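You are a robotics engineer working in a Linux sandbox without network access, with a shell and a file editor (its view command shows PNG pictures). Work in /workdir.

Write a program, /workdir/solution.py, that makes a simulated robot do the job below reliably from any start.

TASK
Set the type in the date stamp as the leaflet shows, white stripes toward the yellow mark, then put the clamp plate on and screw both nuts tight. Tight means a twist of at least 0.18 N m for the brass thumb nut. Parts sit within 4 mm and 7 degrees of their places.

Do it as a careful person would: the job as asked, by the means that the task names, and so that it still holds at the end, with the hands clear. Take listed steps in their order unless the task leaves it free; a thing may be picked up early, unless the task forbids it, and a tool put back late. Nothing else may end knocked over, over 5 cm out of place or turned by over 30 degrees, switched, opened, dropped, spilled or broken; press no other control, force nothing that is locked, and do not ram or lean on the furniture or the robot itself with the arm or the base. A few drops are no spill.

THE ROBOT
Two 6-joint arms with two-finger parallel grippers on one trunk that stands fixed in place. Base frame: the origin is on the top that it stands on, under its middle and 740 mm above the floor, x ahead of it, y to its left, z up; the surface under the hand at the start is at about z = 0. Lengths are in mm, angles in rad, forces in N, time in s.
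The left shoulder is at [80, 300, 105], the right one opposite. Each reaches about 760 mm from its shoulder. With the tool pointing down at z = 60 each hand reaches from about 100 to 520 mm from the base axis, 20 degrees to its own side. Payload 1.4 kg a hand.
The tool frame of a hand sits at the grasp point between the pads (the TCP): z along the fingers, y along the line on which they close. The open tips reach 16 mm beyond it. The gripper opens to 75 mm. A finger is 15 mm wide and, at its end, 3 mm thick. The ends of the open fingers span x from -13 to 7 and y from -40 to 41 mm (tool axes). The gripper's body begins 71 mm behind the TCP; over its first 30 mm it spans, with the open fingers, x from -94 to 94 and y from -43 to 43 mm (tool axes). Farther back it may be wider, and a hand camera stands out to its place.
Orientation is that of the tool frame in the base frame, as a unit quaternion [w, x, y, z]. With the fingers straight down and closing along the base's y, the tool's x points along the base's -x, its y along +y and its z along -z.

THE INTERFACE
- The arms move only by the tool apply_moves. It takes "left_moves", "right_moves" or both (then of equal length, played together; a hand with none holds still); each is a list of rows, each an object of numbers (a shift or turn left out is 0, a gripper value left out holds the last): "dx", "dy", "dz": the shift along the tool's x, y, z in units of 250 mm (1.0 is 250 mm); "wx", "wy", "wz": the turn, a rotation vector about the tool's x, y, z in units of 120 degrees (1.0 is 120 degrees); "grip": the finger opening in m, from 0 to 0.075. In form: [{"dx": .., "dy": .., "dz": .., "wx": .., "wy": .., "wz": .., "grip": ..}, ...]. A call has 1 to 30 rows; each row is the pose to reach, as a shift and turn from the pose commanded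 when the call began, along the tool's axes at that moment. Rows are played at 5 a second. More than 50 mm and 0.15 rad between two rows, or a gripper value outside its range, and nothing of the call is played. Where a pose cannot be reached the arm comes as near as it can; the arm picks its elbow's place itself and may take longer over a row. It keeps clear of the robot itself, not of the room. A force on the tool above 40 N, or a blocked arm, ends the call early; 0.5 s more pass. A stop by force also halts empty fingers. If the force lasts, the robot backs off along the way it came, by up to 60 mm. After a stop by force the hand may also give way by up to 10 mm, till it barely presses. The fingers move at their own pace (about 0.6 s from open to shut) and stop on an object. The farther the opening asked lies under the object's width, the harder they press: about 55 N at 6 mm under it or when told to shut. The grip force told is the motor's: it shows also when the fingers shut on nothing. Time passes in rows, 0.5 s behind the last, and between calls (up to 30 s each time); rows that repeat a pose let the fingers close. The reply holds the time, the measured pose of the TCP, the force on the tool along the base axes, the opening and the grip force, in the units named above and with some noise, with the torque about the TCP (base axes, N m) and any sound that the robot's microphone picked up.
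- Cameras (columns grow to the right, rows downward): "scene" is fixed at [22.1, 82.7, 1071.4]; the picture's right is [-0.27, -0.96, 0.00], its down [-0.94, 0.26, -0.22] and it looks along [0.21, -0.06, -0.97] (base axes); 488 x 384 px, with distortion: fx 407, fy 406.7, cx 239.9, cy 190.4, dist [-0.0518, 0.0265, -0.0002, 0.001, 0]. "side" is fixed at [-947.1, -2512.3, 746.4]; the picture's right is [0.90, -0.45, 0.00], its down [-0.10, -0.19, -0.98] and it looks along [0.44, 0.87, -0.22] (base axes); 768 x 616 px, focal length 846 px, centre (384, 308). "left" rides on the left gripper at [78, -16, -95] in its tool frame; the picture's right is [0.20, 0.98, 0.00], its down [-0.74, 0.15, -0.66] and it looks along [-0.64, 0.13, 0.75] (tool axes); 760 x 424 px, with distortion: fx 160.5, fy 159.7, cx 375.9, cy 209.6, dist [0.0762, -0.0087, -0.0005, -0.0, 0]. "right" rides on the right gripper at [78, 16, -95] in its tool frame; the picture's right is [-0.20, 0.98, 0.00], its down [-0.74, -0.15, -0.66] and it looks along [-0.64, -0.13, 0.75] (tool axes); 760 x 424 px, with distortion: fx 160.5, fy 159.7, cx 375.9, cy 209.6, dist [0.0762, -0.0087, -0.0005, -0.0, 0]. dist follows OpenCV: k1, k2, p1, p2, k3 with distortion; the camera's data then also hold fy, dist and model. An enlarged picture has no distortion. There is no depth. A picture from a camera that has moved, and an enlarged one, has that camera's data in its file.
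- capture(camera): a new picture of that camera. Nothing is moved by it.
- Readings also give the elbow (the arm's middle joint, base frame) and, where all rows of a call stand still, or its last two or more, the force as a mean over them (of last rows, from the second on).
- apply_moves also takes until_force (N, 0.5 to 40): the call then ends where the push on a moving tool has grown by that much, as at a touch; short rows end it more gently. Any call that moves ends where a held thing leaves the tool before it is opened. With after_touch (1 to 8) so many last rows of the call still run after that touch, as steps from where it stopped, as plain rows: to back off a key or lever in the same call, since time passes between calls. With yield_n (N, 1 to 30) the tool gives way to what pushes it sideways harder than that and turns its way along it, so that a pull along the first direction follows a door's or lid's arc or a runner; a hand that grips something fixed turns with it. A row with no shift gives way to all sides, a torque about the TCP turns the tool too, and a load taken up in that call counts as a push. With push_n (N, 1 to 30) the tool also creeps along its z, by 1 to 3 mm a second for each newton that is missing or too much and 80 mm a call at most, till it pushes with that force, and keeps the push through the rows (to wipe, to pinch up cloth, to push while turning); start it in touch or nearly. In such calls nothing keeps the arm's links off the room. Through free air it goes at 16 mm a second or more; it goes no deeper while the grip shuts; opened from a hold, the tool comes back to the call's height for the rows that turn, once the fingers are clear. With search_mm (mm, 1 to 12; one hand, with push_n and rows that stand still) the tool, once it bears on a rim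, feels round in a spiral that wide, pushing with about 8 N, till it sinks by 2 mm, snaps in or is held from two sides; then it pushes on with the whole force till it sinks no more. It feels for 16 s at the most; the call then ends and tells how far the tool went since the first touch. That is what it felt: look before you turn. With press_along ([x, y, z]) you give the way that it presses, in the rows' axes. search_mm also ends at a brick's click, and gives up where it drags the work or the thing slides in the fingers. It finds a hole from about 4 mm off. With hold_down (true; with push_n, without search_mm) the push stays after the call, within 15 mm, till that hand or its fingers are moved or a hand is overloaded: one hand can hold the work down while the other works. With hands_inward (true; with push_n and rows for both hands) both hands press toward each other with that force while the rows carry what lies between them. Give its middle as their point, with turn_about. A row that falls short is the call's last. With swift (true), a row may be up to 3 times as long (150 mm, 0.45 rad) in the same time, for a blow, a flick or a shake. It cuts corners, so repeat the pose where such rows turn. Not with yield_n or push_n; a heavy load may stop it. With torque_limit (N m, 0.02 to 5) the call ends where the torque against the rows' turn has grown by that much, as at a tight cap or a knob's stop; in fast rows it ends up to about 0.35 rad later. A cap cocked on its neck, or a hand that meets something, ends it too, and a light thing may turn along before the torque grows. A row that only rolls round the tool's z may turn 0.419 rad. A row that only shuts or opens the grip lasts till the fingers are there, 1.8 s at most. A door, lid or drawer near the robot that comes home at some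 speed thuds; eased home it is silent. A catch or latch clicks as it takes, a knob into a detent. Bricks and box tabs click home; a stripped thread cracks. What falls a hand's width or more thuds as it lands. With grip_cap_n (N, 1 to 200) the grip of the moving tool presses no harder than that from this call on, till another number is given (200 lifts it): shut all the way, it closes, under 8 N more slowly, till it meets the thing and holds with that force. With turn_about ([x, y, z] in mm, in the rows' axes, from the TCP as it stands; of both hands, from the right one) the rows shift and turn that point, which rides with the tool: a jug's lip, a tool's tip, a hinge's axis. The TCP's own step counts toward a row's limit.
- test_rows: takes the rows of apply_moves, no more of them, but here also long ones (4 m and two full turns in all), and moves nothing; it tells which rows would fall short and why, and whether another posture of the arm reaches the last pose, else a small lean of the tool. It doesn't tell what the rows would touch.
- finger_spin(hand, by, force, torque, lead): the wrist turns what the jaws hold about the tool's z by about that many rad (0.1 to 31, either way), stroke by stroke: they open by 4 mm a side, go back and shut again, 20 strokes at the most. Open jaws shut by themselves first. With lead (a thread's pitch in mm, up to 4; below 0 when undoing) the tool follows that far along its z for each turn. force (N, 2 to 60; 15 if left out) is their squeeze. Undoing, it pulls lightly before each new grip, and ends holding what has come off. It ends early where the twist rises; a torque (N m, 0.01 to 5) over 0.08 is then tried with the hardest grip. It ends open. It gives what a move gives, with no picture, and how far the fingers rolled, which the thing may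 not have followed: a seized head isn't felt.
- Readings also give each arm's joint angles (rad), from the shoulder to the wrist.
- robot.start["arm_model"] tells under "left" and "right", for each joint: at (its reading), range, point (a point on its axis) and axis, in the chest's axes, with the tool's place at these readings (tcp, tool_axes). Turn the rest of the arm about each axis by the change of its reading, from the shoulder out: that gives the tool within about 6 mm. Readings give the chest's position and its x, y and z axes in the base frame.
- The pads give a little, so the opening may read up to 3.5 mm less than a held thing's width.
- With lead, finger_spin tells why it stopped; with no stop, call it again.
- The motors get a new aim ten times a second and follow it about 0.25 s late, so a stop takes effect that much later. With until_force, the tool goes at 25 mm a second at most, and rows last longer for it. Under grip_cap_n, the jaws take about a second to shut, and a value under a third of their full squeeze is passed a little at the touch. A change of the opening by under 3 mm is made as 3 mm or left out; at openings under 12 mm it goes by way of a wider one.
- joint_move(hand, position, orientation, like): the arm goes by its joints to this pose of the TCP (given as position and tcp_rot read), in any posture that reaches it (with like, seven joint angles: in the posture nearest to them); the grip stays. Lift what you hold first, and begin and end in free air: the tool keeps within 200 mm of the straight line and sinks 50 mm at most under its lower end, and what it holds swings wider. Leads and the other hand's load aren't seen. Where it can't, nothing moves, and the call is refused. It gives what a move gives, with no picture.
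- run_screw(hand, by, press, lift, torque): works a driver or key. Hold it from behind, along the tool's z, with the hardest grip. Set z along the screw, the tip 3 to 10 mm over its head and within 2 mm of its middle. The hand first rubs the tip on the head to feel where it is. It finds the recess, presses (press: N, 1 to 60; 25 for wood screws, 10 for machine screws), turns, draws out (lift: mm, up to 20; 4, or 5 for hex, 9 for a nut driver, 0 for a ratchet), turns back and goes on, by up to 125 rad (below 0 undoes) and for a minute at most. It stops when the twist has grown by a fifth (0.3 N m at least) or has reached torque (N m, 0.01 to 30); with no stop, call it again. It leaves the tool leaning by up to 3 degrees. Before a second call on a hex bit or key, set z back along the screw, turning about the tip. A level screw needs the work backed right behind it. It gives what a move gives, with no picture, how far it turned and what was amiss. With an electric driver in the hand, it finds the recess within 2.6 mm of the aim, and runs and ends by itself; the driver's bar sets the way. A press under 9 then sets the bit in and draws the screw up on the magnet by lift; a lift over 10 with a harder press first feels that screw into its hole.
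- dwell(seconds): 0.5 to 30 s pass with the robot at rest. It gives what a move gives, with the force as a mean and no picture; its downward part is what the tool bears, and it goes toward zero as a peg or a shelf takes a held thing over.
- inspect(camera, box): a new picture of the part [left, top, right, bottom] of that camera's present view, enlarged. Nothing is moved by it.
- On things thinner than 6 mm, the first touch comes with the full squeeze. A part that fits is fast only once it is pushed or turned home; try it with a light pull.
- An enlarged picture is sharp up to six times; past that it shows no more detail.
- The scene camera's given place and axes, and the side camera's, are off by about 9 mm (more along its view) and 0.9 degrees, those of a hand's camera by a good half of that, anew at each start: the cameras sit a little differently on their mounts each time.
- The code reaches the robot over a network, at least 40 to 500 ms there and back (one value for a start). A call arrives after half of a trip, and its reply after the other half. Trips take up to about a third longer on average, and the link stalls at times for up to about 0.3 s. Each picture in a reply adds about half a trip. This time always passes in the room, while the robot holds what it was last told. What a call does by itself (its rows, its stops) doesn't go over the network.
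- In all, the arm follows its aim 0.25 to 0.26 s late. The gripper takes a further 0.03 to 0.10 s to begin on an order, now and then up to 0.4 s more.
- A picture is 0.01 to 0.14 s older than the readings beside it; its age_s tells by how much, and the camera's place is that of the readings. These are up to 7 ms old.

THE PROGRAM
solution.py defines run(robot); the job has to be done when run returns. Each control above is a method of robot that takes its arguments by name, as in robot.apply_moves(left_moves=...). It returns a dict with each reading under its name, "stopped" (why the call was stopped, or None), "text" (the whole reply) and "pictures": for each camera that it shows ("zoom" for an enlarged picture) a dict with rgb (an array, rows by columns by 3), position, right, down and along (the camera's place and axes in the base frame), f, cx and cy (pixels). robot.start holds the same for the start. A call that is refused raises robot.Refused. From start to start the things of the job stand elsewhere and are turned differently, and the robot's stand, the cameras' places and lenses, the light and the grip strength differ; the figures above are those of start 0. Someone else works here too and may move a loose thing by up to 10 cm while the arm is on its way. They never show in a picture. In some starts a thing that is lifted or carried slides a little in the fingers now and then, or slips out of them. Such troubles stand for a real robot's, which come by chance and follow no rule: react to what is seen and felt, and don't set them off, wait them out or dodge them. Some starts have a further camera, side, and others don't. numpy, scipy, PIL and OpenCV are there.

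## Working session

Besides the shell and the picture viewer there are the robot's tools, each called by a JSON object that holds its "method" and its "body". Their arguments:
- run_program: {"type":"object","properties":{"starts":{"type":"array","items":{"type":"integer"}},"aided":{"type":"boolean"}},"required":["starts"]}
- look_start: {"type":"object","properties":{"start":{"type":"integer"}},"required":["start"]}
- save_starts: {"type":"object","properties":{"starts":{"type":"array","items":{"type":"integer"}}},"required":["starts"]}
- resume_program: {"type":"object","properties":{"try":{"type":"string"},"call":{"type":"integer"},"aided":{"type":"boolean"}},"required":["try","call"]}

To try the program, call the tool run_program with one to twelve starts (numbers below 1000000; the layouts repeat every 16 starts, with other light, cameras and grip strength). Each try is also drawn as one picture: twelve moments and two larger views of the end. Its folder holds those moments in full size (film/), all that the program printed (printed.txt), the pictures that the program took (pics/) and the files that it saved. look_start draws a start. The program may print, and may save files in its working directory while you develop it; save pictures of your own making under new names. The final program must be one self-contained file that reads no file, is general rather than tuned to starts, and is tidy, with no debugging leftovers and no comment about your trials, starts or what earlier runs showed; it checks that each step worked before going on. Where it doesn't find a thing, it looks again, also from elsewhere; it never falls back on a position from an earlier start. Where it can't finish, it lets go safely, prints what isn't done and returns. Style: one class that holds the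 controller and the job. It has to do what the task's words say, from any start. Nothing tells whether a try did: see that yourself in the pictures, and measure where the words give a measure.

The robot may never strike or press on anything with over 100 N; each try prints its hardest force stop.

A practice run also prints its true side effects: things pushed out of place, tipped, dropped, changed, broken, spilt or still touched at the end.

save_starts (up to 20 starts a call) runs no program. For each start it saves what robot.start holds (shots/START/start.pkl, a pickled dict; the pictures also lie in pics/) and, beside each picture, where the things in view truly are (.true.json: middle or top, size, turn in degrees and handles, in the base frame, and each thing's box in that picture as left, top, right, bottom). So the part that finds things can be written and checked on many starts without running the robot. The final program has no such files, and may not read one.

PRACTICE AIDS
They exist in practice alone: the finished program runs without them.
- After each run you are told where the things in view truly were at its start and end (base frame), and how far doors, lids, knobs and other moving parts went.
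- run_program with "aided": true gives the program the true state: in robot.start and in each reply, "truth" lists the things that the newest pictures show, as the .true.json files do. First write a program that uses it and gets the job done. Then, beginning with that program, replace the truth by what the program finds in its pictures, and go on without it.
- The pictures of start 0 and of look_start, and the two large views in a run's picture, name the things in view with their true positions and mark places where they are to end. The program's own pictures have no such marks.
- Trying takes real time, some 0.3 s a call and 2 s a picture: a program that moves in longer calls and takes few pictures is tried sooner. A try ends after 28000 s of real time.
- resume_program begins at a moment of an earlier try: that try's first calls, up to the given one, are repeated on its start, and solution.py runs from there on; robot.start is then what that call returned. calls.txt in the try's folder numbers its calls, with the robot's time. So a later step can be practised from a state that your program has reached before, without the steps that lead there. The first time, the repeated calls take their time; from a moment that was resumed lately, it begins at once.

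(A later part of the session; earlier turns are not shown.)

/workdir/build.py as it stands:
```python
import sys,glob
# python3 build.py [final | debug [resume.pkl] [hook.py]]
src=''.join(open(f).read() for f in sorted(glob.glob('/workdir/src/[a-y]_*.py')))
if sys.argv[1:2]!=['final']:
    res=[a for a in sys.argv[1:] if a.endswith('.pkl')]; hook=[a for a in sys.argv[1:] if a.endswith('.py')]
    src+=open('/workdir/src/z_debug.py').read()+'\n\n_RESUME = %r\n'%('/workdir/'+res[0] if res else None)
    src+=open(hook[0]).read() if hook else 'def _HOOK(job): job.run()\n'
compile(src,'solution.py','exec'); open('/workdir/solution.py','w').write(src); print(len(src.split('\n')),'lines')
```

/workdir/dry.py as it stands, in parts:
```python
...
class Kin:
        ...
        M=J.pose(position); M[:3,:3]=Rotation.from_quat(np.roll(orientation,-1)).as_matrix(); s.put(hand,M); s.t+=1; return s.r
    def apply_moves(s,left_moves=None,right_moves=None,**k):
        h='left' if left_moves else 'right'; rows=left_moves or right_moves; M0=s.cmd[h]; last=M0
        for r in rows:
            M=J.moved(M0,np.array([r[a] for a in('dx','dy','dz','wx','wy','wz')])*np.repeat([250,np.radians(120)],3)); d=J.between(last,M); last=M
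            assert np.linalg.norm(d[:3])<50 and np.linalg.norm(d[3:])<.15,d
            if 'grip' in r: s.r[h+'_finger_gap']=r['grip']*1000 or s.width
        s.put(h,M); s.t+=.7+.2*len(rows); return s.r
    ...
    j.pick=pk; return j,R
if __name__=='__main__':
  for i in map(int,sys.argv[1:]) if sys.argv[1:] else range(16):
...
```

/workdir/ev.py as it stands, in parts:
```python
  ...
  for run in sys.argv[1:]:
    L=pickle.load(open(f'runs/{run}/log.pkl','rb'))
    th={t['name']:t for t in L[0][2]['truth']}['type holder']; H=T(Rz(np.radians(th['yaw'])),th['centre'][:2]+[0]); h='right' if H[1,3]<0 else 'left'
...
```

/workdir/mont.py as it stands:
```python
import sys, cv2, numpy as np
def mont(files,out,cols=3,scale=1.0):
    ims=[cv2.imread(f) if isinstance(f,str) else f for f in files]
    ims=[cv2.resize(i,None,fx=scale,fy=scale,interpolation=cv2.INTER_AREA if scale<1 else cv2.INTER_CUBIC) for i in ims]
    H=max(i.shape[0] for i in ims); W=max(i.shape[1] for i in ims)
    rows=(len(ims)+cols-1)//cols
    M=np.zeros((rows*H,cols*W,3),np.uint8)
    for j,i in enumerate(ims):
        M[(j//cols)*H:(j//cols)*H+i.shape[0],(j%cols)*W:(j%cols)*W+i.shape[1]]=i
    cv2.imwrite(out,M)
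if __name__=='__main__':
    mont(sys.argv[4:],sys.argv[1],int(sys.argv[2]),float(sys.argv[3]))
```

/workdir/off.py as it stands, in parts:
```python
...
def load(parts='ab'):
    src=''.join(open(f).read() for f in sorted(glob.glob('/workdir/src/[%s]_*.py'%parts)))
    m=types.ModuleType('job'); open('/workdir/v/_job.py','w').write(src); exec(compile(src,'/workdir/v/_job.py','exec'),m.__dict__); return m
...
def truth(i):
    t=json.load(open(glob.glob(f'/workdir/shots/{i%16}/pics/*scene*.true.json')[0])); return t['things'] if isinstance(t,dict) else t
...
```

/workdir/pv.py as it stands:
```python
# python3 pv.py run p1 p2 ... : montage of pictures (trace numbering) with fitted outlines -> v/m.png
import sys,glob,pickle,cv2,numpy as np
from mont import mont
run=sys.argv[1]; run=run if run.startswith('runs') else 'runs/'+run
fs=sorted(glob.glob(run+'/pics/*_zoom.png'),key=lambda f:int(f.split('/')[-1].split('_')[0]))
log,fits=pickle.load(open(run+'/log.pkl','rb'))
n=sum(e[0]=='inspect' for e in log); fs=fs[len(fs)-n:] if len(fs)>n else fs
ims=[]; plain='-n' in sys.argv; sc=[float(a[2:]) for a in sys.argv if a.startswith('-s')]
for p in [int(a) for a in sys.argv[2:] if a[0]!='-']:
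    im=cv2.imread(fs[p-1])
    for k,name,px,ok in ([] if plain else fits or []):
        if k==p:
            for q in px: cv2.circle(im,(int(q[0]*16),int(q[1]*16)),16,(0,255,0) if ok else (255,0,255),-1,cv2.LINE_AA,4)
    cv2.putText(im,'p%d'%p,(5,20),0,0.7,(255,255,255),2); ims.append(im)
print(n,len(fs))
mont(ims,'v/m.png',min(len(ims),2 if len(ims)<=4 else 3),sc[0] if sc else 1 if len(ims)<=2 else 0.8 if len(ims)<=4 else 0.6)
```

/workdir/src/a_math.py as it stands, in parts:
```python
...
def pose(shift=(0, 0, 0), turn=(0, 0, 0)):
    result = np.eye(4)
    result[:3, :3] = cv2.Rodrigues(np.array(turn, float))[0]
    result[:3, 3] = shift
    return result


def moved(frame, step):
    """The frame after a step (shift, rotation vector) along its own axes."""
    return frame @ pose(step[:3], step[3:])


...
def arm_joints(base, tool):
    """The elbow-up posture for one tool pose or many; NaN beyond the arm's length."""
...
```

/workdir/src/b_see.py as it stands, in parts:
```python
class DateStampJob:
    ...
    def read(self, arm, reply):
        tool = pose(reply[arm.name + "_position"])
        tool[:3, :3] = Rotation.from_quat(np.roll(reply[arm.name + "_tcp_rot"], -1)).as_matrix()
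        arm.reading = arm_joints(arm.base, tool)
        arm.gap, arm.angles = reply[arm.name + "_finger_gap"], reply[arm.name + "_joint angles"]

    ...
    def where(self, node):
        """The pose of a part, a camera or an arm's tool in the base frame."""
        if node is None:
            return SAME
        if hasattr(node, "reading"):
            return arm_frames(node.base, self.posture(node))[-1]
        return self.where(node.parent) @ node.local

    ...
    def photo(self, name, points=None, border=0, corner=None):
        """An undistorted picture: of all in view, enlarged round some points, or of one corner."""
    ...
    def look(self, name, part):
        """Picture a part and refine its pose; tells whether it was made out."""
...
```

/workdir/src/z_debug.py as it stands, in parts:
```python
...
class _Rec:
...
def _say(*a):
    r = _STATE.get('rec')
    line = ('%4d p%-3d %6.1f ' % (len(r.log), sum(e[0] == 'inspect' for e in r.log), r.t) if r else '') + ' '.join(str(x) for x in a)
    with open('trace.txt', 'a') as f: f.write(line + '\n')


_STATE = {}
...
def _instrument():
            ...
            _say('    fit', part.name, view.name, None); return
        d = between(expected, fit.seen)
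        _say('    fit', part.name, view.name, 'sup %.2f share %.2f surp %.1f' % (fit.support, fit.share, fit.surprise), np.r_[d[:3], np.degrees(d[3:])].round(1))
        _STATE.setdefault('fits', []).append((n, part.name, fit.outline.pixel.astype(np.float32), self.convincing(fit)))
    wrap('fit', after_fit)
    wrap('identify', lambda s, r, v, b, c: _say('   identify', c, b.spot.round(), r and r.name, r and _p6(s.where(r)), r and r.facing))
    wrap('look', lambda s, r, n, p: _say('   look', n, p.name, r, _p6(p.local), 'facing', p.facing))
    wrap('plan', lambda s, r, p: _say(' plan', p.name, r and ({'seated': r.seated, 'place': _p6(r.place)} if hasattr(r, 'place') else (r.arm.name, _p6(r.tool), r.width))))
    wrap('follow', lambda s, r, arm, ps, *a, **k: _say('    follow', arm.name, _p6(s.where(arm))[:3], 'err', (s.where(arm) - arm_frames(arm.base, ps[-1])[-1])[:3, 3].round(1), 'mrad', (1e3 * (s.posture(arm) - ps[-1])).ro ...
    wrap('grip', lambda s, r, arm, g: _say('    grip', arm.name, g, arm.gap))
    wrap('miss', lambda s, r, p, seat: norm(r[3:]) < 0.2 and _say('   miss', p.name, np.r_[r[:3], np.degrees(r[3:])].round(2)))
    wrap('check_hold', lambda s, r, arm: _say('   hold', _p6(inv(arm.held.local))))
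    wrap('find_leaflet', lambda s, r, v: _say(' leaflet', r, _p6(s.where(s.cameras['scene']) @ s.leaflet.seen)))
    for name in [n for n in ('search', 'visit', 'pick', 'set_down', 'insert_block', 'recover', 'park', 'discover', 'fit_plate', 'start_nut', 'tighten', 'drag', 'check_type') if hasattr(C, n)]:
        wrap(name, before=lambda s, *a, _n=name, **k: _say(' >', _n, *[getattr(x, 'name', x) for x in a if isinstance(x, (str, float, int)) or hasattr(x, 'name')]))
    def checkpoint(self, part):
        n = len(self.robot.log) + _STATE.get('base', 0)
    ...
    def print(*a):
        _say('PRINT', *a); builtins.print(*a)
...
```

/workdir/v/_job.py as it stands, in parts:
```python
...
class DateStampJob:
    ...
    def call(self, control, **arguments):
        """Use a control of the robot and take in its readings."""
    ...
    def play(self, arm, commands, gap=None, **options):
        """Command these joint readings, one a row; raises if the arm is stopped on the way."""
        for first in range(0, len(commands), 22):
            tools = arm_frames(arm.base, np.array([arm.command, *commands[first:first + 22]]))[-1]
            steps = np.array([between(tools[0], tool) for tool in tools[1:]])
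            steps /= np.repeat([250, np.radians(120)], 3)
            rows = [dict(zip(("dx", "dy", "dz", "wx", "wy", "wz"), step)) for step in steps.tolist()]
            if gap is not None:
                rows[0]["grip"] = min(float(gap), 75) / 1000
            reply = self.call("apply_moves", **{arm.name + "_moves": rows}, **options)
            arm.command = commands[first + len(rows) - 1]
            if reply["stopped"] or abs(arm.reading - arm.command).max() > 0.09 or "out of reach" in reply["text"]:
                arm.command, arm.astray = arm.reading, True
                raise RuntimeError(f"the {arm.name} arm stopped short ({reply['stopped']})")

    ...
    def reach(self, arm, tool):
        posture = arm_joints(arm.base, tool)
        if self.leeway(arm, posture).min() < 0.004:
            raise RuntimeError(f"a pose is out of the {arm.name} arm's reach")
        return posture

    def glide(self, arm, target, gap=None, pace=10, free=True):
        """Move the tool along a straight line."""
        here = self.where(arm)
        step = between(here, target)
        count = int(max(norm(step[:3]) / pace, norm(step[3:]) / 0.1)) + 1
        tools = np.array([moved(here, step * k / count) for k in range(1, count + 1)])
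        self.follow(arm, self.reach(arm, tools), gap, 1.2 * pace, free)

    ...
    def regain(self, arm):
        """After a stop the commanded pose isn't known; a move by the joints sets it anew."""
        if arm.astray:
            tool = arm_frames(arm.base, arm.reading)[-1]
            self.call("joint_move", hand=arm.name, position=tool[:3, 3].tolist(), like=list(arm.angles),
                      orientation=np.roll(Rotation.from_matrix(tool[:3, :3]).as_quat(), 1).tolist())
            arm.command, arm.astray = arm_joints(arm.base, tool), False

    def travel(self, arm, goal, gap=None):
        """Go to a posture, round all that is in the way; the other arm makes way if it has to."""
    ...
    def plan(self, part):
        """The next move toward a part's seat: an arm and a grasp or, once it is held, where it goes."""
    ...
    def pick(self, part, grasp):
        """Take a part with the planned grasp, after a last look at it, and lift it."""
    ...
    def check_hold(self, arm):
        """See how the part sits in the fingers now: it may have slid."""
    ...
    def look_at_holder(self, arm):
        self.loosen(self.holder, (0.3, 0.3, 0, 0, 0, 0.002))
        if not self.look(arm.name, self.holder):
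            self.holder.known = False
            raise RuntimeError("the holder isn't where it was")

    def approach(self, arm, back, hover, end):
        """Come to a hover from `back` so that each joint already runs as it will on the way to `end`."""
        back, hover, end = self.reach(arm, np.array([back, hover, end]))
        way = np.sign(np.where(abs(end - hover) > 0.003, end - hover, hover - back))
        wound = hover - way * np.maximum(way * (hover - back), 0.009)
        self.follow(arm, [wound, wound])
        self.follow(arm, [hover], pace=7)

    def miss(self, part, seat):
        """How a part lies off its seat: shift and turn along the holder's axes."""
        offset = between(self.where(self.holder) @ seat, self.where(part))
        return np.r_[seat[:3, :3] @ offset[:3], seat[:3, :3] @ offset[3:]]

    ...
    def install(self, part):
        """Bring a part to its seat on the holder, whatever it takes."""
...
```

View /workdir/v/m.png

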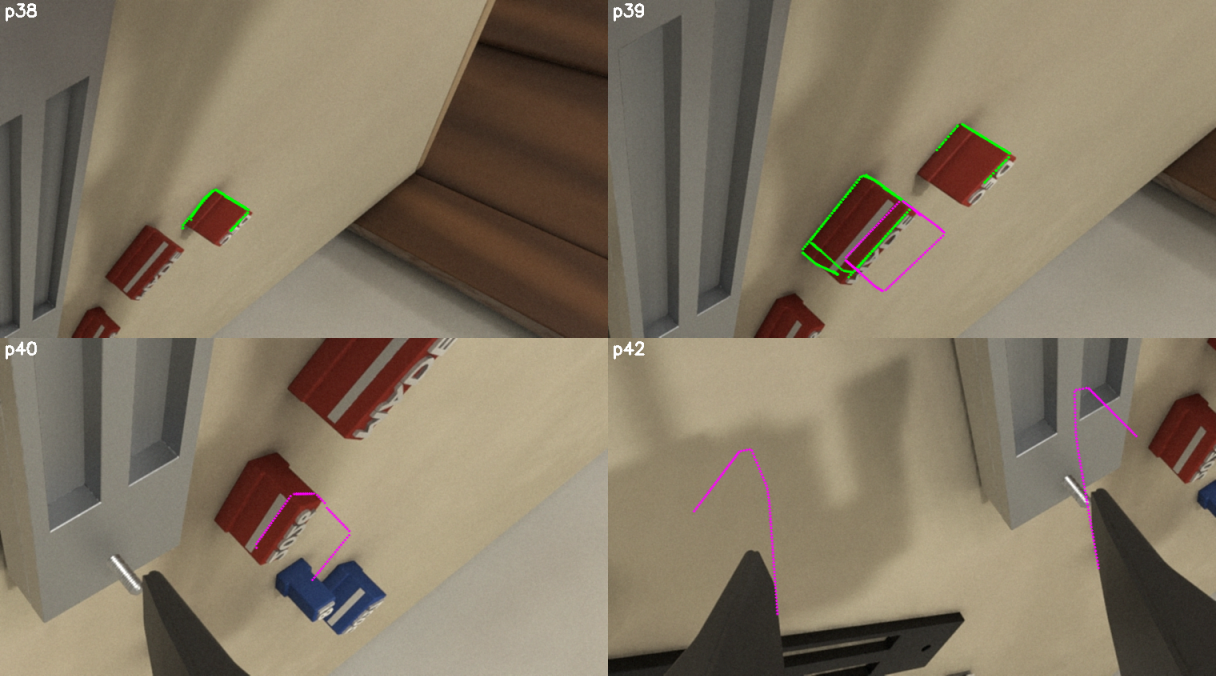

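```bash
cd /workdir; cat > lagdata.py <<'E'
from off import *
from scipy.spatial.transform import Rotation
J=load('a')
def tool(r,h):
    M=J.pose(r[h+'_position']); M[:3,:3]=Rotation.from_quat(np.roll(r[h+'_tcp_rot'],-1)).as_matrix(); return M
def data(run):
    log,_=pickle.load(open(f'runs/{run}/log.pkl','rb')); cmd={}; out=[]; last={}
    for n,(name,kw,r) in enumerate(log):
        if 'refused' in r or name in('inspect','capture'): continue
        if name=='joint_move':
            h=kw['hand']; M=J.pose(kw['position']); M[:3,:3]=Rotation.from_quat(np.roll(kw['orientation'],-1)).as_matrix(); cmd[h]=M
        elif name=='apply_moves':
            h='left' if 'left_moves' in kw else 'right'; base=J.pose((60,300 if h=='left' else -300,105))
            if cmd.get(h) is None: continue
            Ms=[cmd[h]]+[J.moved(cmd[h],np.array([x.get(a,0) for a in('dx','dy','dz','wx','wy','wz')])*np.repeat([250,np.radians(120)],3)) for x in kw[h+'_moves']]
            cmd[h]=Ms[-1]; q=J.arm_joints(base,np.array(Ms))
            out.append(dict(n=n+1,h=h,q=q,r0=last.get(h),r=J.arm_joints(base,tool(r,h)),gap=r[h+'_finger_gap'],F=r[h+'_contact_force'],z=r[h+'_position'][2],t=r['t']))
            if r['stopped']: cmd[h]=None
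        for h in('left','right'): last[h]=J.arm_joints(J.pose((60,300 if h=='left' else -300,105)),tool(r,h))
    return out
if __name__=='__main__':
    d=data(sys.argv[1]); a,b=int(sys.argv[2]),int(sys.argv[3])
    for e in d:
        if a<=e['n']<=b: print(e['n'],e['h'][0],len(e['q'])-1,'dcmd',(1e3*(e['q'][-1]-e['q'][0])).round().astype(int),'last',(1e3*(e['q'][-1]-e['q'][-2])).round().astype(int),'dread',(1e3*(e['r']-e['r0'])).round().astype(int),'lag',(1e3*(e['r']-e['q'][-1])).round().astype(int))
E
grep -n "INSTALL" runs/012_start1/trace.txt | cut -c1-170; python3 lagdata.py 012_start1 150 240
```

```text
244:  98 p82    75.9 INSTALL red day block call 98 offsets [array([-1.3, -0.4, -0.1, -2.4,  2.1, -1.2]), array([ 0.3, -0.3, -0.7, -0.3, -1.5, -1.9])]
285: 120 p90   102.3 INSTALL red month block call 120 offsets [array([-1.4, -0.1, -0.3, -2.4,  2.1, -1.4]), array([-0.2, -0. , -0.7, -0.3, -1.3, -2.4])]
352: 158 p104  150.8 INSTALL red year block call 158 offsets [array([-1.4, -0. , -0.4, -2.4,  2.2, -1.5]), array([-0.2, -0. , -0.7, -0.3, -1.3, -2.4])]
403: 185 p114  181.5 INSTALL red word block call 185 offsets [array([-1.3, -0. , -0.4, -2.4,  2.2, -1.5]), array([-0.1, -0. , -0.6, -0.4, -1.4, -2.2])]
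467: 221 p128  221.6 INSTALL blue day block call 221 offsets [array([-1.3, -0. , -0.4, -2.4,  2.2, -1.5]), array([-0.1,  0. , -0.6, -0.5, -1.4, -2.2])]
516: 246 p137  252.4 INSTALL blue month block call 246 offsets [array([-1.2,  0.1, -0.5, -2.5,  2.1, -1.3]), array([-0.3, -0. , -0.6, -0.5, -1.4, -2.3])]
575: 278 p149  287.0 INSTALL blue year block call 278 offsets [array([-1.2,  0.1, -0.5, -2.5,  2.1, -1.3]), array([-0.3,  0. , -0.6, -0.5, -1.4, -2.3])]
649: 317 p165  328.6 INSTALL blue word block call 317 offsets [array([-1.2,  0.1, -0.5, -2.5,  2.1, -1.3]), array([-0.3, -0. , -0.5, -0.5, -1.4, -2.2])]
150 l 4 dcmd [  17   42   85 -100   19   24] last [  2   4  16 -21   2   3] dread [ 11  14  71 -90   2  19] lag [  0 -15   0   3  -9  -2]
153 l 3 dcmd [ -2   5  22 -27   3 -13] last [  0   1   8  -9   1 -11] dread [ -2  13  10 -17   8  -6] lag [ -1  -7 -12  13  -4   5]
154 l 2 dcmd [  0   4  18 -22 -13   0] last [  0  -1  14 -15 -15   1] dread [ -2   0  19 -18  -5  -4] lag [ -2 -12 -11  16   5   1]
155 l 1 dcmd [0 0 0 0 0 0] last [0 0 0 0 0 0] dread [1 0 0 0 0 1] lag [ -1 -12 -11  16   5   2]
156 l 4 dcmd [   0  -40 -169  185   -1   -4] last [  0  -2 -39  41   0   0] dread [   3  -14 -145  162   -3    1] lag [ 2 14 13 -7  3  7]
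159 l 10 dcmd [1076 -849  577  -84   21 1020] last [ 133 -105   70   -9    1  125] dread [1070 -857  552  -73   25 1004] lag [ -4   6 -11   5   7 -10]
160 r 5 dcmd [  76  788 -358  -68  -18  471] last [ 12 141 -65  -9  -1  85] dread [  67  768 -340  -54  -11  467] lag [ -4 -14  19   5   3  -5]
162 r 3 dcmd [ -16   36  105 -120   13  -18] last [ -2  14  26 -39  17  -2] dread [  -8   41   76 -113    5   -4] lag [  4  -9 -10  12  -4   8]
163 r 2 dcmd [  0   7  28 -37   0   0] last [  1   3  15 -20  -1  -1] dread [  0   9  26 -38  -1   0] lag [  4  -8 -12  11  -5   8]
164 r 1 dcmd [0 0 0 0 0 0] last [0 0 0 0 0 0] dread [-1  3  1 -1  1 -3] lag [  3  -5 -12  10  -5   5]
165 r 2 dcmd [ 11 -27 -38  47   0   0] last [13 -7 -9 15 -1  1] dread [  4  -3 -20  33   3   0] lag [-4 19  6 -4 -2  5]
166 r 3 dcmd [   0  -26 -100  126  -16    0] last [  0 -10 -35  41 -18   0] dread [  1 -30 -95 120 -12  -1] lag [ -3  15  11 -10   2   5]
168 r 11 dcmd [ 968 -299  338  -17   -7  642] last [  0  73  54 -52   0   0] dread [ 969 -322  316    0   -6  631] lag [ -2  -8 -11   7   3  -6]
171 r 2 dcmd [  2   1  16 -18  30   4] last [0 0 0 0 0 0] dread [  2   1  20 -18  19   4] lag [-2 -7 -7  8 -8 -7]
172 r 4 dcmd [-24  26  62 -90 -25 -26] last [ -4   7  15 -23  -2  -3] dread [-23  26  59 -86  -7 -15] lag [  0  -7 -10  12  10   5]
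175 r 1 dcmd [ 13 -27 -34  37  -2  14] last [ 13 -27 -34  37  -2  14] dread [  6  -1 -12  21  -2   4] lag [-8 19 11 -4 10 -5]
176 r 2 dcmd [ 10 -19 -52  71  26  10] last [0 0 0 0 0 0] dread [ 16 -26 -53  68  10  10] lag [-2 11 10 -6 -6 -6]
177 r 4 dcmd [ -22   46   86 -111  -26  -26] last [ -4   7  17 -23  -3  -4] dread [-18  26  70 -97 -13 -18] lag [ 2 -8 -6  7  8  2]
180 r 3 dcmd [  1   9  20 -28   1   2] last [ 1  3  7 -9  0  1] dread [  1  10  18 -25   1   1] lag [ 2 -7 -9 11  8  1]
181 r 3 dcmd [  0   7  17 -24   0   0] last [ 0  2  6 -9  0  1] dread [  1   9  16 -23  -1   1] lag [  3  -5 -10  12   7   2]
182 r 1 dcmd [0 0 0 0 0 0] last [0 0 0 0 0 0] dread [ 0  0  4 -4  0  0] lag [ 3 -5 -7  8  7  2]
183 r 4 dcmd [   1  -52 -148  183   -2   -1] last [  0  -7 -35  41   0   0] dread [  -1  -37 -127  163   -2   -1] lag [  1  11  14 -11   7   2]
186 r 11 dcmd [ -405   314  -226   124   -67 -1470] last [  0  52  73 -50   0   0] dread [ -401   293  -246   142   -67 -1465] lag [  6 -11  -6   7   6   7]
188 r 3 dcmd [  -9   12  124 -128   -3   -7] last [ -3   6  38 -42  -1  -2] dread [ -10   12  125 -129    1   -6] lag [  4 -10  -6   6  10   8]
189 r 2 dcmd [ -2   5  30 -34   0  -3] last [ -1   3  15 -17  -2  -2] dread [ -1   6  31 -37  -2  -1] lag [  5 -10  -5   3   9  10]
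190 r 1 dcmd [0 0 0 0 0 0] last [0 0 0 0 0 0] dread [ 1 -1  3  0  0 -4] lag [  6 -11  -1   3   9   6]
191 r 2 dcmd [  0 -29 -41  48   0   0] last [  0  -4 -13  17  -1   1] dread [ -2  -2 -26  33   2  -5] lag [  3  17  14 -13  10   1]
192 r 3 dcmd [  15   -7 -126  134    2   20] last [  3  -2 -45  45  -1   5] dread [   9  -10 -128  135   -4   14] lag [ -3  14  12 -11   5  -5]
194 r 19 dcmd [  464  -327   362  -289  -111 -1632] last [  0  68  54 -32   0   0] dread [  468  -347   337  -264  -107 -1617] lag [  0  -6 -13  14   8  10]
197 r 2 dcmd [ -1 -22  26 -41  21  -2] last [0 0 0 0 0 0] dread [ -1  -1  29 -42  13  -4] lag [ 0 15 -9 13  0  8]
198 r 4 dcmd [ 15  37  76 -91 -27  28] last [  4   4  19 -23  -4   4] dread [ 13  15  78 -97 -15  16] lag [-2 -8 -7  8 12 -4]
201 r 1 dcmd [ -2 -24 -39  42   2  -3] last [ -2 -24 -39  42   2  -3] dread [  0  -1 -19  27  -1  -1] lag [ 0 15 12 -7  9 -3]
202 r 2 dcmd [-18 -12 -60  71  22 -24] last [0 0 0 0 0 0] dread [-12 -12 -62  69   9 -14] lag [ 6 15 11 -9 -5  7]
203 r 4 dcmd [  21   37   97 -109  -21   29] last [  4   4  19 -23  -2   4] dread [ 14  17  78 -89  -7  18] lag [-2 -5 -8 11 10 -4]
206 r 1 dcmd [ -4 -27 -35  37   1 -17] last [ -4 -27 -35  37   1 -17] dread [ -2  -3 -18  25   0  -6] lag [ 0 19  9 -1  9  7]
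207 r 2 dcmd [-18 -12 -60  71  23 -11] last [0 0 0 0 0 0] dread [-12 -21 -57  67   7  -7] lag [ 5 10 12 -5 -6 11]
208 r 4 dcmd [  22   39   96 -110  -22   26] last [  4   6  19 -24  -2   3] dread [  6  18  79 -98   1   2] lag [-10 -12  -4   7  17 -13]
211 r 1 dcmd [  3  -1 -36  37  -4   3] last [  3  -1 -36  37  -4   3] dread [ 10   1 -20  23  -9  10] lag [-4 -9 13 -7 12 -7]
212 r 2 dcmd [-21 -33 -60  71  26 -28] last [0 0 0 0 0 0] dread [-11 -10 -63  73   6 -17] lag [ 6 14 10 -5 -7  4]
213 r 4 dcmd [  24   35   96 -107  -25   33] last [  3   3  20 -23  -1   4] dread [ 13  14  80 -95  -6  20] lag [-5 -8 -6  7 12 -8]
216 r 3 dcmd [ -2  10  21 -30  20 -18] last [ -1   3   7  -9  20 -16] dread [  1  14  19 -27   4  -3] lag [-2 -4 -8 10 -4  7]
217 r 2 dcmd [-11   8  16 -25   0   0] last [-13   2   9 -13  -1  -1] dread [ -4   3  16 -23  -1  -4] lag [ 5 -9 -8 12 -5  3]
218 r 1 dcmd [0 0 0 0 0 0] last [0 0 0 0 0 0] dread [-3  1 -1  1  2 -1] lag [ 2 -8 -9 13 -3  2]
219 r 4 dcmd [  -3  -66 -146  189    3   -4] last [  0  -9 -34  42   0   0] dread [  -5  -47 -124  166    0   -3] lag [  1  10  12 -10  -6   3]
222 r 22 dcmd [-961 -352  -55  173  161 1763] last [-44 -16  -2   8   7  80] dread [-956 -352  -62  177  155 1751] lag [  7  10   6  -6 -11  -9]
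223 r 3 dcmd [-132  -49   -7   24   22  242] last [-44 -16  -2   8   7  81] dread [-131  -53   -3   21   22  245] lag [  8   6  11  -9 -11  -6]
224 l 5 dcmd [-529  197  313 -125  -17  -62] last [-105   36   62  -25   -2  -10] dread [-522  179  307 -116  -15  -47] lag [  6 -15  -9  12   6   8]
226 l 1 dcmd [-24  17 -32 -12  15 -37] last [-24  17 -32 -12  15 -37] dread [-29  28 -10 -13   5 -42] lag [ 1 -4 13 11 -5  3]
228 l 3 dcmd [  10   36  120 -142    7   14] last [  3  13  33 -48   3  14] dread [   5   31   97 -140    6    3] lag [ -4  -9 -11  13  -5  -8]
229 l 2 dcmd [  0  15  28 -41   1   0] last [  0   8  14 -21   1   0] dread [  4  12  36 -48   0   2] lag [  0 -13  -3   7  -7  -6]
230 l 1 dcmd [0 0 0 0 0 0] last [0 0 0 0 0 0] dread [ 0  4 -1  1  1  2] lag [ 0 -9 -3  8 -6 -5]
231 l 2 dcmd [ -7 -32 -47  54   0 -12] last [ -9  -6 -15  20   1 -14] dread [ -3 -12 -35  43  -1   1] lag [ 4 11  9 -4 -6  8]
232 l 3 dcmd [   0  -39 -107  147    0    0] last [ -1 -11 -35  47   1  -2] dread [  -3  -46 -102  142    2   -3] lag [ 2  4 14 -8 -5  6]
234 l 10 dcmd [ -529   849 -1089   267   -17  -916] last [  0  36  73 -47   0   0] dread [ -528   827 -1103   277   -11  -916] lag [  3 -18   0   1   1   5]
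237 l 2 dcmd [ 17 -32  23 -13  -9  20] last [0 0 0 0 0 0] dread [ 9  0  7  0 -3  9] lag [ -6  14 -15  13   7  -6]
238 l 4 dcmd [-15   2 102 -99  15 -22] last [ -2   0  26 -26  11  -3] dread [  -8    0  112 -107    5  -10] lag [ 2 11 -5  6 -2  6]
```

```bash
cd /workdir; ls runs/012_start0/*.pkl runs/012_start1/*.pkl runs/012_start11/*.pkl | tr '\n' ' '; tail -5 runs/012_start0/calls.txt | cut -c1-200; grep -n INSTALL runs/012_start0/trace.txt | cut -c1-80; python3 - <<'E'
import pickle
log,_=pickle.load(open('runs/009_start16/log.pkl','rb')) if 0 else (None,None)
E
python3 -c "
from off import *
for i in range(16):
  tr=truth(i); print(i,[(t['name'][:5],t['centre'][:2],t['yaw']) for t in tr if 'block' not in t['name']])"
```

```text
runs/012_start0/ck_141.pkl runs/012_start0/ck_178.pkl runs/012_start0/ck_208.pkl runs/012_start0/ck_236.pkl runs/012_start0/ck_279.pkl runs/012_start0/ck_312.pkl runs/012_start0/ck_63.pkl runs/012_start0/ck_94.pkl runs/012_start0/log.pkl runs/012_start1/ck_120.pkl runs/012_start1/ck_158.pkl runs/012_start1/ck_185.pkl runs/012_start1/ck_221.pkl runs/012_start1/ck_246.pkl runs/012_start1/ck_278.pkl runs/012_start1/ck_317.pkl runs/012_start1/ck_98.pkl runs/012_start1/log.pkl runs/012_start11/ck_109.pkl runs/012_start11/ck_135.pkl runs/012_start11/ck_228.pkl runs/012_start11/ck_260.pkl runs/012_start11/ck_288.pkl runs/012_start11/ck_359.pkl runs/012_start11/ck_390.pkl runs/012_start11/ck_58.pkl runs/012_start11/log.pkl 331 398.8 s apply_moves
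332 399.8 s apply_moves
333 401.4 s apply_moves
334 401.7 s inspect
335 402.1 s inspect
148:  63 p48    59.8 INSTALL red day block call 63 offsets [array([ 1.4,  0.2,  
213:  94 p60   100.6 INSTALL red month block call 94 offsets [array([ 1.9,  0.1,
294: 141 p78   153.2 INSTALL red year block call 141 offsets [array([ 2.1,  0.1,
361: 178 p89   205.5 INSTALL red word block call 178 offsets [array([ 2.1,  0.2,
414: 208 p99   243.0 INSTALL blue day block call 208 offsets [array([ 2.2,  0.4,
465: 236 p109  278.7 INSTALL blue month block call 236 offsets [array([ 2.2,  0.
542: 279 p125  329.4 INSTALL blue year block call 279 offsets [array([ 2.2,  0.4
601: 312 p137  370.3 INSTALL blue word block call 312 offsets [array([ 2.2,  0.5
0 [('type ', [228.0, -118.0], 6.0), ('clamp', [427.0, -133.0], -85.0), ('brass', [239.0, -22.0], 37.0), ('brass', [299.0, -377.0], 62.0), ('date ', [603.0, -245.0], -89.0)]
1 [('type ', [214.0, -59.0], -4.0), ('clamp', [452.0, 30.0], -103.0), ('brass', [351.0, 209.0], 105.0), ('brass', [352.0, -181.0], -179.0), ('date ', [629.0, -50.0], -90.0)]
2 [('type ', [317.0, 164.0], -137.0), ('clamp', [405.0, 80.0], 65.0), ('brass', [482.0, 258.0], 69.0), ('brass', [86.0, -37.0], 28.0), ('date ', [528.0, -63.0], -133.0)]
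3 [('type ', [297.0, 127.0], 99.0), ('clamp', [345.0, -118.0], 175.0), ('brass', [524.0, -174.0], -98.0), ('brass', [-7.0, -152.0], -97.0), ('date ', [374.0, -349.0], -179.0)]
4 [('type ', [300.0, 200.0], -141.0), ('clamp', [412.0, 177.0], -139.0), ('brass', [420.0, 434.0], 153.0), ('brass', [239.0, 300.0], 22.0), ('date ', [546.0, 69.0], -134.0)]
5 [('type ', [145.0, 49.0], 69.0), ('clamp', [387.0, -96.0], -84.0), ('brass', [259.0, -53.0], 19.0), ('brass', [148.0, -290.0], -140.0), ('date ', [629.0, -50.0], -90.0)]
6 [('type ', [248.0, 78.0], -135.0), ('clamp', [390.0, 77.0], -146.0), ('brass', [424.0, 445.0], 110.0), ('brass', [101.0, -114.0], 137.0), ('date ', [499.0, -59.0], -135.0)]
7 [('type ', [383.0, -32.0], -178.0), ('clamp', [414.0, -128.0], -179.0), ('brass', [722.0, -10.0], -40.0), ('brass', [206.0, -30.0], 167.0), ('date ', [382.0, -342.0], -177.0)]
8 [('type ', [252.0, 220.0], -178.0), ('clamp', [441.0, 57.0], 46.0), ('brass', [527.0, 290.0], -5.0), ('brass', [293.0, 16.0], -46.0), ('date ', [551.0, -56.0], -135.0)]
9 [('type ', [239.0, 195.0], 171.0), ('clamp', [412.0, 111.0], -127.0), ('brass', [522.0, 226.0], 13.0), ('brass', [152.0, 52.0], 21.0), ('date ', [551.0, -56.0], -135.0)]
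10 [('type ', [264.0, 221.0], 50.0), ('clamp', [433.0, 122.0], 41.0), ('brass', [444.0, 372.0], -178.0), ('brass', [172.0, -30.0], 164.0), ('date ', [506.0, -30.0], -135.0)]
11 [('type ', [319.0, 165.0], -91.0), ('clamp', [417.0, 180.0], 83.0), ('brass', [230.0, 123.0], 42.0), ('brass', [493.0, 212.0], 117.0), ('date ', [629.0, 150.0], -90.0)]
12 [('type ', [116.0, -144.0], 172.0), ('clamp', [281.0, 87.0], 82.0), ('brass', [390.0, 326.0], -111.0), ('brass', [284.0, -128.0], 15.0), ('date ', [529.0, 50.0], -90.0)]
13 [('type ', [258.0, 166.0], -135.0), ('clamp', [301.0, 94.0], -133.0), ('brass', [430.0, 196.0], -24.0), ('brass', [36.0, 88.0], 59.0), ('date ', [480.0, -56.0], -135.0)]
14 [('type ', [329.0, 166.0], -135.0), ('clamp', [372.0, 88.0], -137.0), ('brass', [604.0, 442.0], -95.0), ('brass', [313.0, 274.0], 135.0), ('date ', [486.0, -55.0], -127.0)]
15 [('type ', [294.0, 296.0], -65.0), ('clamp', [329.0, 24.0], -127.0), ('brass', [508.0, 235.0], -58.0), ('brass', [201.0, 55.0], -67.0), ('date ', [480.0, -57.0], -136.0)]
```

```bash
cd /workdir; mkdir -p hooks; cat > hooks/h1.py <<'E'
def _HOOK(job):
    self=job; part=job.blocks[-1]
    self.pick(part,self.plan(part)); arm=part.parent; move=self.plan(part); seat=move.place
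    def tool(x,y,z): return self.where(self.holder) @ pose((x, y, z)) @ seat @ inv(part.local)
    self.travel(arm, self.reach(arm, tool(4,0,42)))
    for off in (1.2,-1.8,2.5,-3):
        self.approach(arm, tool(5,off,36), tool(1,off,13), tool(1,off,0))
        self.look_at_holder(arm); self.check_hold(arm); _say('TEST hover',off); self.miss(part,seat)
        self.glide(arm, tool(1,off,4), pace=3, free=False); m=self.miss(part,seat)
        if m[2]>8:
            r=self.call('apply_moves',**{arm.name+'_moves':[{}]*2},push_n=6,search_mm=4); _say('SEARCH',r['text'][-400:].replace('\n',' | '))
            self.miss(part,seat); arm.astray=True; arm.command=arm.reading
            self.look_at_holder(arm); self.check_hold(arm); self.miss(part,seat)
        self.glide(arm, pose(30*Z)@self.where(arm), pace=8, free=False); self.regain(arm)
    self.install(part)
    _pk.dump({k: v for k, v in vars(self).items() if k != 'robot'}, open('ck_%d.pkl' % (len(self.robot.log)+_STATE['base']), 'wb'))
    part=self.plate
    self.pick(part,self.plan(part)); arm=part.parent; move=self.plan(part); _say(move); seat=move.place
    side=np.sign((inv(self.where(self.holder))@self.where(self.holder)@seat@inv(part.local))[1,1])*arm.side
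    self.travel(arm, self.reach(arm, tool(0,45*side,45)))
    self.photo(arm.name); self.look_at_holder(arm); self.check_hold(arm)
    self.glide(arm,tool(0,8*side,30),pace=8)
    self.photo(arm.name); self.look(arm.name,self.holder); self.check_hold(arm); self.miss(part,seat)
    self.glide(arm,tool(0,0,27),pace=3)
    self.photo(arm.name); self.check_hold(arm); self.miss(part,seat)
    _pk.dump({k: v for k, v in vars(self).items() if k != 'robot'}, open('ck_%d.pkl' % (len(self.robot.log)+_STATE['base']), 'wb'))
    self.glide(arm,tool(0,0,19),pace=3,free=False); m=self.miss(part,seat)
    if m[2]>21.5:
        r=self.call('apply_moves',**{arm.name+'_moves':[{}]*2},push_n=6,search_mm=3); _say('SEARCH',r['text'][-400:].replace('\n',' | '))
        arm.astray=True; arm.command=arm.reading
    else:
        self.glide(arm,tool(0,0,12),pace=3,free=False); m=self.miss(part,seat)
        self.glide(arm,tool(0,0,-1),pace=3,free=False); m=self.miss(part,seat)
    self.miss(part,seat); self.photo(arm.name); self.check_hold(arm); self.miss(part,seat)
E
python3 build.py debug runs/012_start0/ck_312.pkl hooks/h1.py
```

```text
1613 lines
```

{"method": "resume_program", "body": {"try": "012_start0", "call": 312}}

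```text
start 0: the program ran to its end; ended at 421 s after 31 calls; force stops 0; side effects: type blue word is still touched; picture: runs/013_start0/film.png
truly, at the start (base frame, mm): type holder middle [228.0, -118.0, 24.0], turned 6.0 degrees; red word block middle [346.0, 195.0, 17.0], turned -168.0 degrees; red day block middle [154.0, -296.0, 17.0], turned -116.0 degrees; red month block middle [467.0, 222.0, 17.0], turned -11.0 degrees; red year block middle [442.0, -394.0, 17.0], turned 132.0 degrees; blue word block middle [388.0, -358.0, 17.0], turned 81.0 degrees; blue day block middle [137.0, -32.0, 17.0], turned 34.0 degrees; blue month block middle [208.0, -363.0, 17.0], turned -119.0 degrees; blue year block middle [339.0, 28.0, 17.0], turned -135.0 degrees; clamp plate middle [427.0, -133.0, 4.0], turned -85.0 degrees; brass thumb nut middle [239.0, -22.0, 7.0], turned 37.0 degrees; brass thumb nut middle [299.0, -377.0, 7.0], turned 62.0 degrees; date stamp leaflet middle [603.0, -245.0, 133.0], turned -89.0 degrees
truly, at the end (base frame, mm): type holder middle [228.0, -118.0, 24.0], turned 6.0 degrees; red word block middle [267.0, -99.0, 37.0], turned 6.0 degrees; red day block middle [235.0, -103.0, 37.0], turned 6.0 degrees; red month block middle [211.0, -105.0, 37.0], turned 6.0 degrees; red year block middle [179.0, -108.0, 37.0], turned 6.0 degrees; blue word block middle [270.0, -126.0, 50.0], turned 6.0 degrees; blue day block middle [238.0, -133.0, 37.0], turned 6.0 degrees; blue month block middle [214.0, -135.0, 37.0], turned 6.0 degrees; blue year block middle [182.0, -137.0, 37.0], turned 6.0 degrees; clamp plate middle [427.0, -133.0, 4.0], turned -85.0 degrees; brass thumb nut middle [239.0, -22.0, 7.0],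 turned 37.0 degrees; brass thumb nut middle [299.0, -377.0, 7.0], turned 62.0 degrees; date stamp leaflet middle [603.0, -245.0, 133.0], turned -89.0 degrees
Traceback (most recent call last):
  File "solution.py", line 1569, in run
    _HOOK(job)
    ~~~~~^^^^^
  File "solution.py", line 1586, in _HOOK
    self.look_at_holder(arm); self.check_hold(arm); _say('TEST hover',off); self.miss(part,seat)
                              ~~~~~~~~~~~~~~~^^^^^
  File "solution.py", line 1521, in f
    r = orig(self, *a, **k)
  File "solution.py", line 1355, in check_hold
    raise RuntimeError(f"the {part.name} isn't in the fingers as it should be")
RuntimeError: the blue word block isn't in the fingers as it should be

sim 420 s, wall 59 s, 31 calls
```

```bash
cd /workdir; cut -c1-260 runs/013_start0/trace.txt | grep -v "^  File\|^    \S" | head -70; python3 pv.py 013_start0 8 9 10 11 -s0.8
```

```text
   0 p0      0.0  plan blue word block ('right', array([ -5.,  -0.,  31.,   0., 180.,  -0.]), 14)
   0 p0      0.0  > pick blue word block
   0 p0      0.0  > park left
   2 p0    378.0     follow left [271.9 299.7 181.9] err [-1.9 -0.3  2.3] mrad [ -1. -15.   2.   2.  -2.   3.] [1 0 1 0 1 0] gap 23.0 F [2.0, -1.2, 3.2]
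   3 p0    381.2     follow right [ 395.  -352.4   73.3] err [-1.6  0.4  0.6] mrad [-1. -8.  7. -2.  4.  6.] [0 1 0 0 1 0] gap 30.2 F [-5.2, 1.4, -1.1]
   4 p1    381.2     fit blue word block right sup 0.97 share 1.00 surp 0.1 [-0.2  0.  -0.3  0.  -0.2  0.3]
   4 p1    381.2     fit blue word block right sup 0.69 share 1.00 surp 2.9 [-3.2  0.4  4.8 -1.   0.1 -0.3]
   4 p1    381.2     fit blue word block right sup 0.42 share 1.00 surp 0.5 [ 2.   0.1 -0.9  1.3 -0.1  0.3]
   4 p1    381.2    identify blue [ 397. -346.   12.] blue word block [ 397.3 -348.    -0.4   -0.2    0.    83.1] 2.0
   4 p1    381.2    look right blue word block True [ 397.3 -348.    -0.4   -0.2    0.    83.1] facing 2.0
   5 p1    383.2     follow right [ 395.6 -353.3   39.2] err [-1.  -0.5 -0.5] mrad [-3. -3.  6. -2.  2. -7.] [0 1 1 0 1 0] gap 30.2 F [1.4, 0.3, 2.2]
   6 p1    384.4     follow right [ 396.6 -353.    31.5] err [-0.1 -0.1  0.9] mrad [-2. -0. -4.  5.  3.  4.] [0 1 1 0 1 1] gap 30.2 F [-1.2, 0.4, 0.9]
   7 p1    385.5     grip right 0 13.2
   8 p1    386.7     follow right [ 396.2 -353.4   36.6] err [-0.4 -0.5 -2.1] mrad [-3.  9. -3.  4.  3. -4.] [0 0 0 1 1 0] gap 13.2 F [-0.7, 0.9, -2.5]
   9 p1    388.1     follow right [ 397.7 -352.    70.1] err [ 1.1  0.7 -2.6] mrad [ 0.  9. -2. -2.  4. -4.] [1 0 0 1 1 1] gap 13.2 F [0.4, -0.7, -1.6]
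  10 p2    388.1     fit blue word block right sup 0.97 share 0.48 surp 0.3 [ 0.4 -0.2  0.1 -0.   0.4  0. ]
  10 p2    388.1    hold [ -6.1   0.2  30.6   0.  179.5   0. ]
  10 p2    388.1  plan blue word block {'seated': np.True_, 'place': array([ 41.5, -15. ,  20. ,   0. ,   0. ,   0. ])}
  11 p2    391.6     follow right [ 269.5 -121.2   92.6] err [-0.3 -0.2 -0.5] mrad [ 2.  0.  2. -1. -3. -3.] [1 0 1 1 0 1] gap 13.2 F [4.6, 1.2, 0.1]
  12 p2    392.8     follow right [ 271.4 -119.5   89.1] err [ 1.1 -0.2  0.5] mrad [-5. -2. -0. -3.  3.  0.] [0 0 1 0 1 1] gap 13.2 F [1.7, 1.3, 0.7]
  13 p2    394.4     follow right [ 269.9 -119.3   83.2] err [ 3.3  1.1 19.2] mrad [ -7. -26. -50.  50.   7.  -8.] [1 1 1 0 0 1] gap 13.2 F [4.5, 0.7, 16.1]
  14 p3    394.4     fit holder right sup 0.98 share 0.47 surp 0.1 [ 0.1 -0.3 -0.3 -0.  -0.1 -0. ]
  14 p3    394.4    look right holder True [ 228.4 -112.4    0.5   -0.3    0.1    7.9] facing 12.0
  15 p4    394.4     fit blue word block right sup 0.93 share 0.48 surp 0.0 [ 0. -0. -0.  0.  0.  0.]
  15 p4    394.4    hold [ -6.1   0.2  30.6   0.1 179.5   0. ]
  15 p4    394.4 TEST hover 1.2
  15 p4    394.4    miss blue word block [ 3.27  2.56 32.48  1.11 -0.78  0.01]
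  16 p4    398.2     follow right [ 268.7 -119.3   76.6] err [ 2.3  1.2 21.6] mrad [ -4. -48. -37.  43.   5.  -4.] [1 1 1 0 0 1] gap 13.4 F [2.7, 0.6, 26.6]
  16 p4    398.2    miss blue word block [ 4.42  2.75 25.8   1.41 -1.93 -0.03]
  17 p4    406.5   REPLY apply_moves stopped in row 2 (right hand): it sank and bears again, or is held from two sides; the commanded pose is now the measured one ['the right tool went since the first touch: [-1.3, -6.8, -16.0]', 'stopped in row 2 (right hand)
  17 p4    406.5 SEARCH 67, 0.499] | right_elbow: [109.0, -267.1, 366.0] | right joints allow a turn about the tool's z of: [1.571, -2.618] | the right tool went since the first touch: [-1.3, -6.8, -16.0] | chest position: [-0.0, -0.4, 105.1] | chest axes: [[1
  17 p4    406.5    miss blue word block [ 4.62 -3.27 11.92  0.82 -1.91 -0.16]
  18 p5    406.5     fit holder right sup 0.99 share 0.47 surp 0.6 [ 0.6 -0.1  0.6  0.1 -0.1 -0.1]
  18 p5    406.5    look right holder True [ 228.4 -112.5    0.5   -0.3    0.1    7.9] facing 12.0
  19 p6    406.5     fit blue word block right sup 0.48 share 0.27 surp 11.2 [ 0.1 -0.9  0.8  0.   1.   0.1]
  19 p6    406.5     fit blue word block right sup 0.94 share 0.28 surp 6.1 [-2.2 -0.9 -0.3 -0.5  9.6 -0.1]
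  19 p6    406.5    hold [ -8.9   0.9  29.8  -0.1 169.9   0.8]
  19 p6    406.5    miss blue word block [ 1.41 -4.14 10.84  0.19  7.91 -0.11]
  20 p6    409.1     follow right [ 271.3 -124.6   84.3] err [ 2.3  0.6 -7.7] mrad [  3.  22.   6. -17. -12.   4.] [1 0 0 1 0 1] gap 13.2 F [-0.4, -1.1, -2.3]
  22 p6    411.5     follow right [ 266.7 -122.5   77.7] err [-0.9 -0.3 -9.8] mrad [  6.   6.  33. -34.  -9.   9.] [1 0 1 0 0 1] gap 13.2 F [0.4, 0.0, 0.1]
  23 p6    412.9     follow right [ 265.6 -123.    61.7] err [ 1.5  0.4 -1.5] mrad [ -1.  -2.   8. -16.  -1.  -1.] [1 0 1 0 0 1] gap 13.2 F [2.9, 0.6, 1.3]
  24 p7    412.9     fit holder right sup 0.99 share 0.47 surp 0.1 [ 0.3  0.3  0.1  0.  -0.1 -0. ]
  24 p7    412.9    look right holder True [ 228.4 -112.5    0.5   -0.3    0.1    7.9] facing 12.0
  25 p8    412.9     fit blue word block right sup 0.79 share 0.23 surp 0.3 [ 0.5 -0.1 -0.2 -0.1 -0.1  0.2]
  25 p8    412.9    hold [ -9.3   0.9  30.    0.3 170.    0.9]
  25 p8    412.9 TEST hover -1.8
  25 p8    412.9    miss blue word block [ 2.74 -1.71 11.31  0.16 -0.5   0.21]
  26 p8    415.2     follow right [ 265.3 -123.    48.9] err [ 1.7  0.4 -5.6] mrad [ -1.  15.   8. -19.  -4.   0.] [1 1 1 0 0 1] gap 13.2 F [-0.3, 0.4, 1.9]
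  26 p8    415.2    miss blue word block [ 2.77 -1.79 -1.57 -0.28  0.02 -0.07]
  27 p8    416.8     follow right [ 265.7 -123.    76.2] err [ 0.3 -0.  -2.7] mrad [-1.  7.  4. -6.  1. -1.] [1 0 0 1 0 1] gap 13.2 F [1.0, -0.8, -3.3]
  28 p8    418.0     follow right [ 266.2 -119.3   86.1] err [-0.4 -1.5 -1.6] mrad [-3. -2.  8. -4.  0. -5.] [1 0 0 1 1 1] gap 13.2 F [-0.7, -0.9, -0.9]
  29 p8    419.6     follow right [ 265.  -119.2   60.1] err [ 2.  -0.1 -3.4] mrad [-2. 16. -3. -5. -4. -5.] [1 1 1 0 0 1] gap 13.2 F [1.4, 0.5, 1.4]
  30 p9    419.6     fit holder right sup 0.88 share 0.46 surp 0.1 [-0.1 -0.1  0.1 -0.   0.   0. ]
  30 p9    419.6    look right holder True [ 228.5 -112.5    0.5   -0.3    0.1    7.9] facing 12.0
  31 p10   419.6     fit blue word block right sup 0.86 share 0.11 surp 0.0 [ 0.   0.  -0.1  0.   0.   0. ]
  31 p10   419.6     fit blue word block right sup 0.86 share 0.11 surp 0.0 [ 0.2  0.  -0.2  0.1 -0.   0. ]
  31 p10   419.6 Traceback (most recent call last):
                              ~~~~~~~~~~~~~~~^^^^^
RuntimeError: the blue word block isn't in the fingers as it should be

  31 p10   419.6 PRINT Traceback (most recent call last):
                              ~~~~~~~~~~~~~~~^^^^^
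RuntimeError: the blue word block isn't in the fingers as it should be

  31 p10   419.6 END [('holder', True, None, array([ 228.5, -112.5,    0.5,   -0.3,    0.1,    7.9])), ('red day block', True, 'holder', array([235.7, -96.2,  19.7,  -0. ,   0.3,   7.3])), ('red month block', True, 'holder', array([212.2, -99.6,  20.5,  -0.9, Traceback (most recent call last):
  File "/workdir/pv.py", line 10, in <module>
    im=cv2.imread(fs[p-1])
                  ~~^^^^^
IndexError: list index out of range
```

View /workdir/v/m.png

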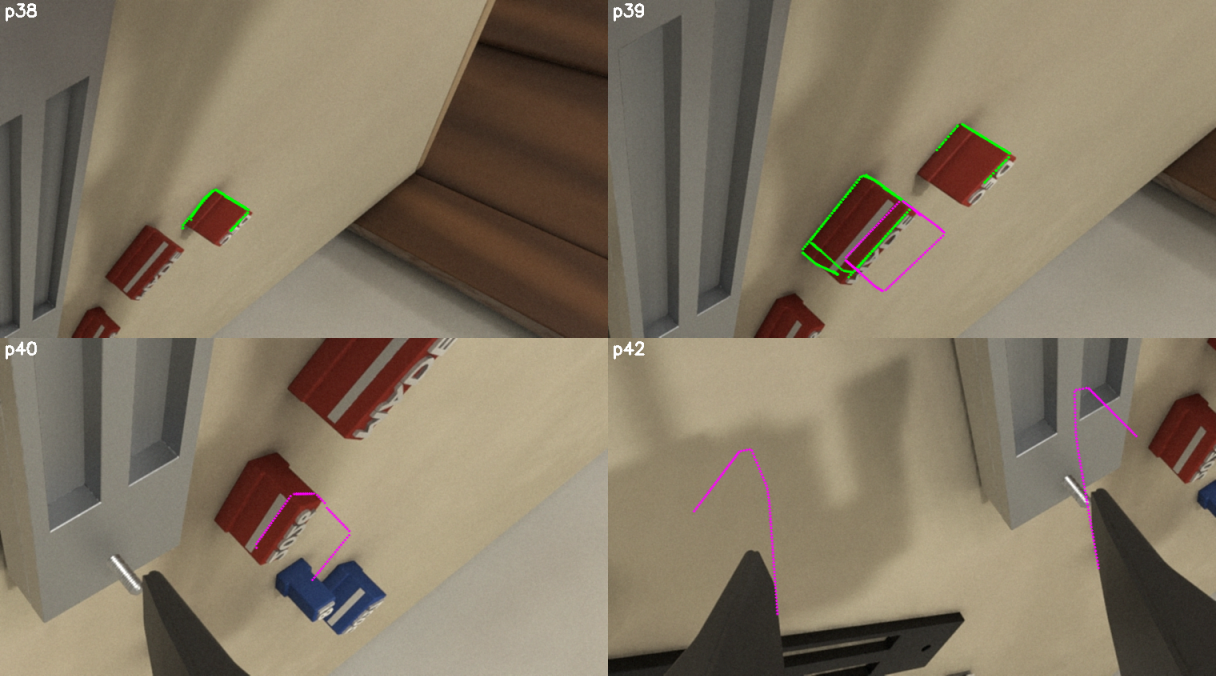

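```bash
cd /workdir; python3 pv.py 013_start0 2 3 4 10 -s1
```

```text
10 10
```

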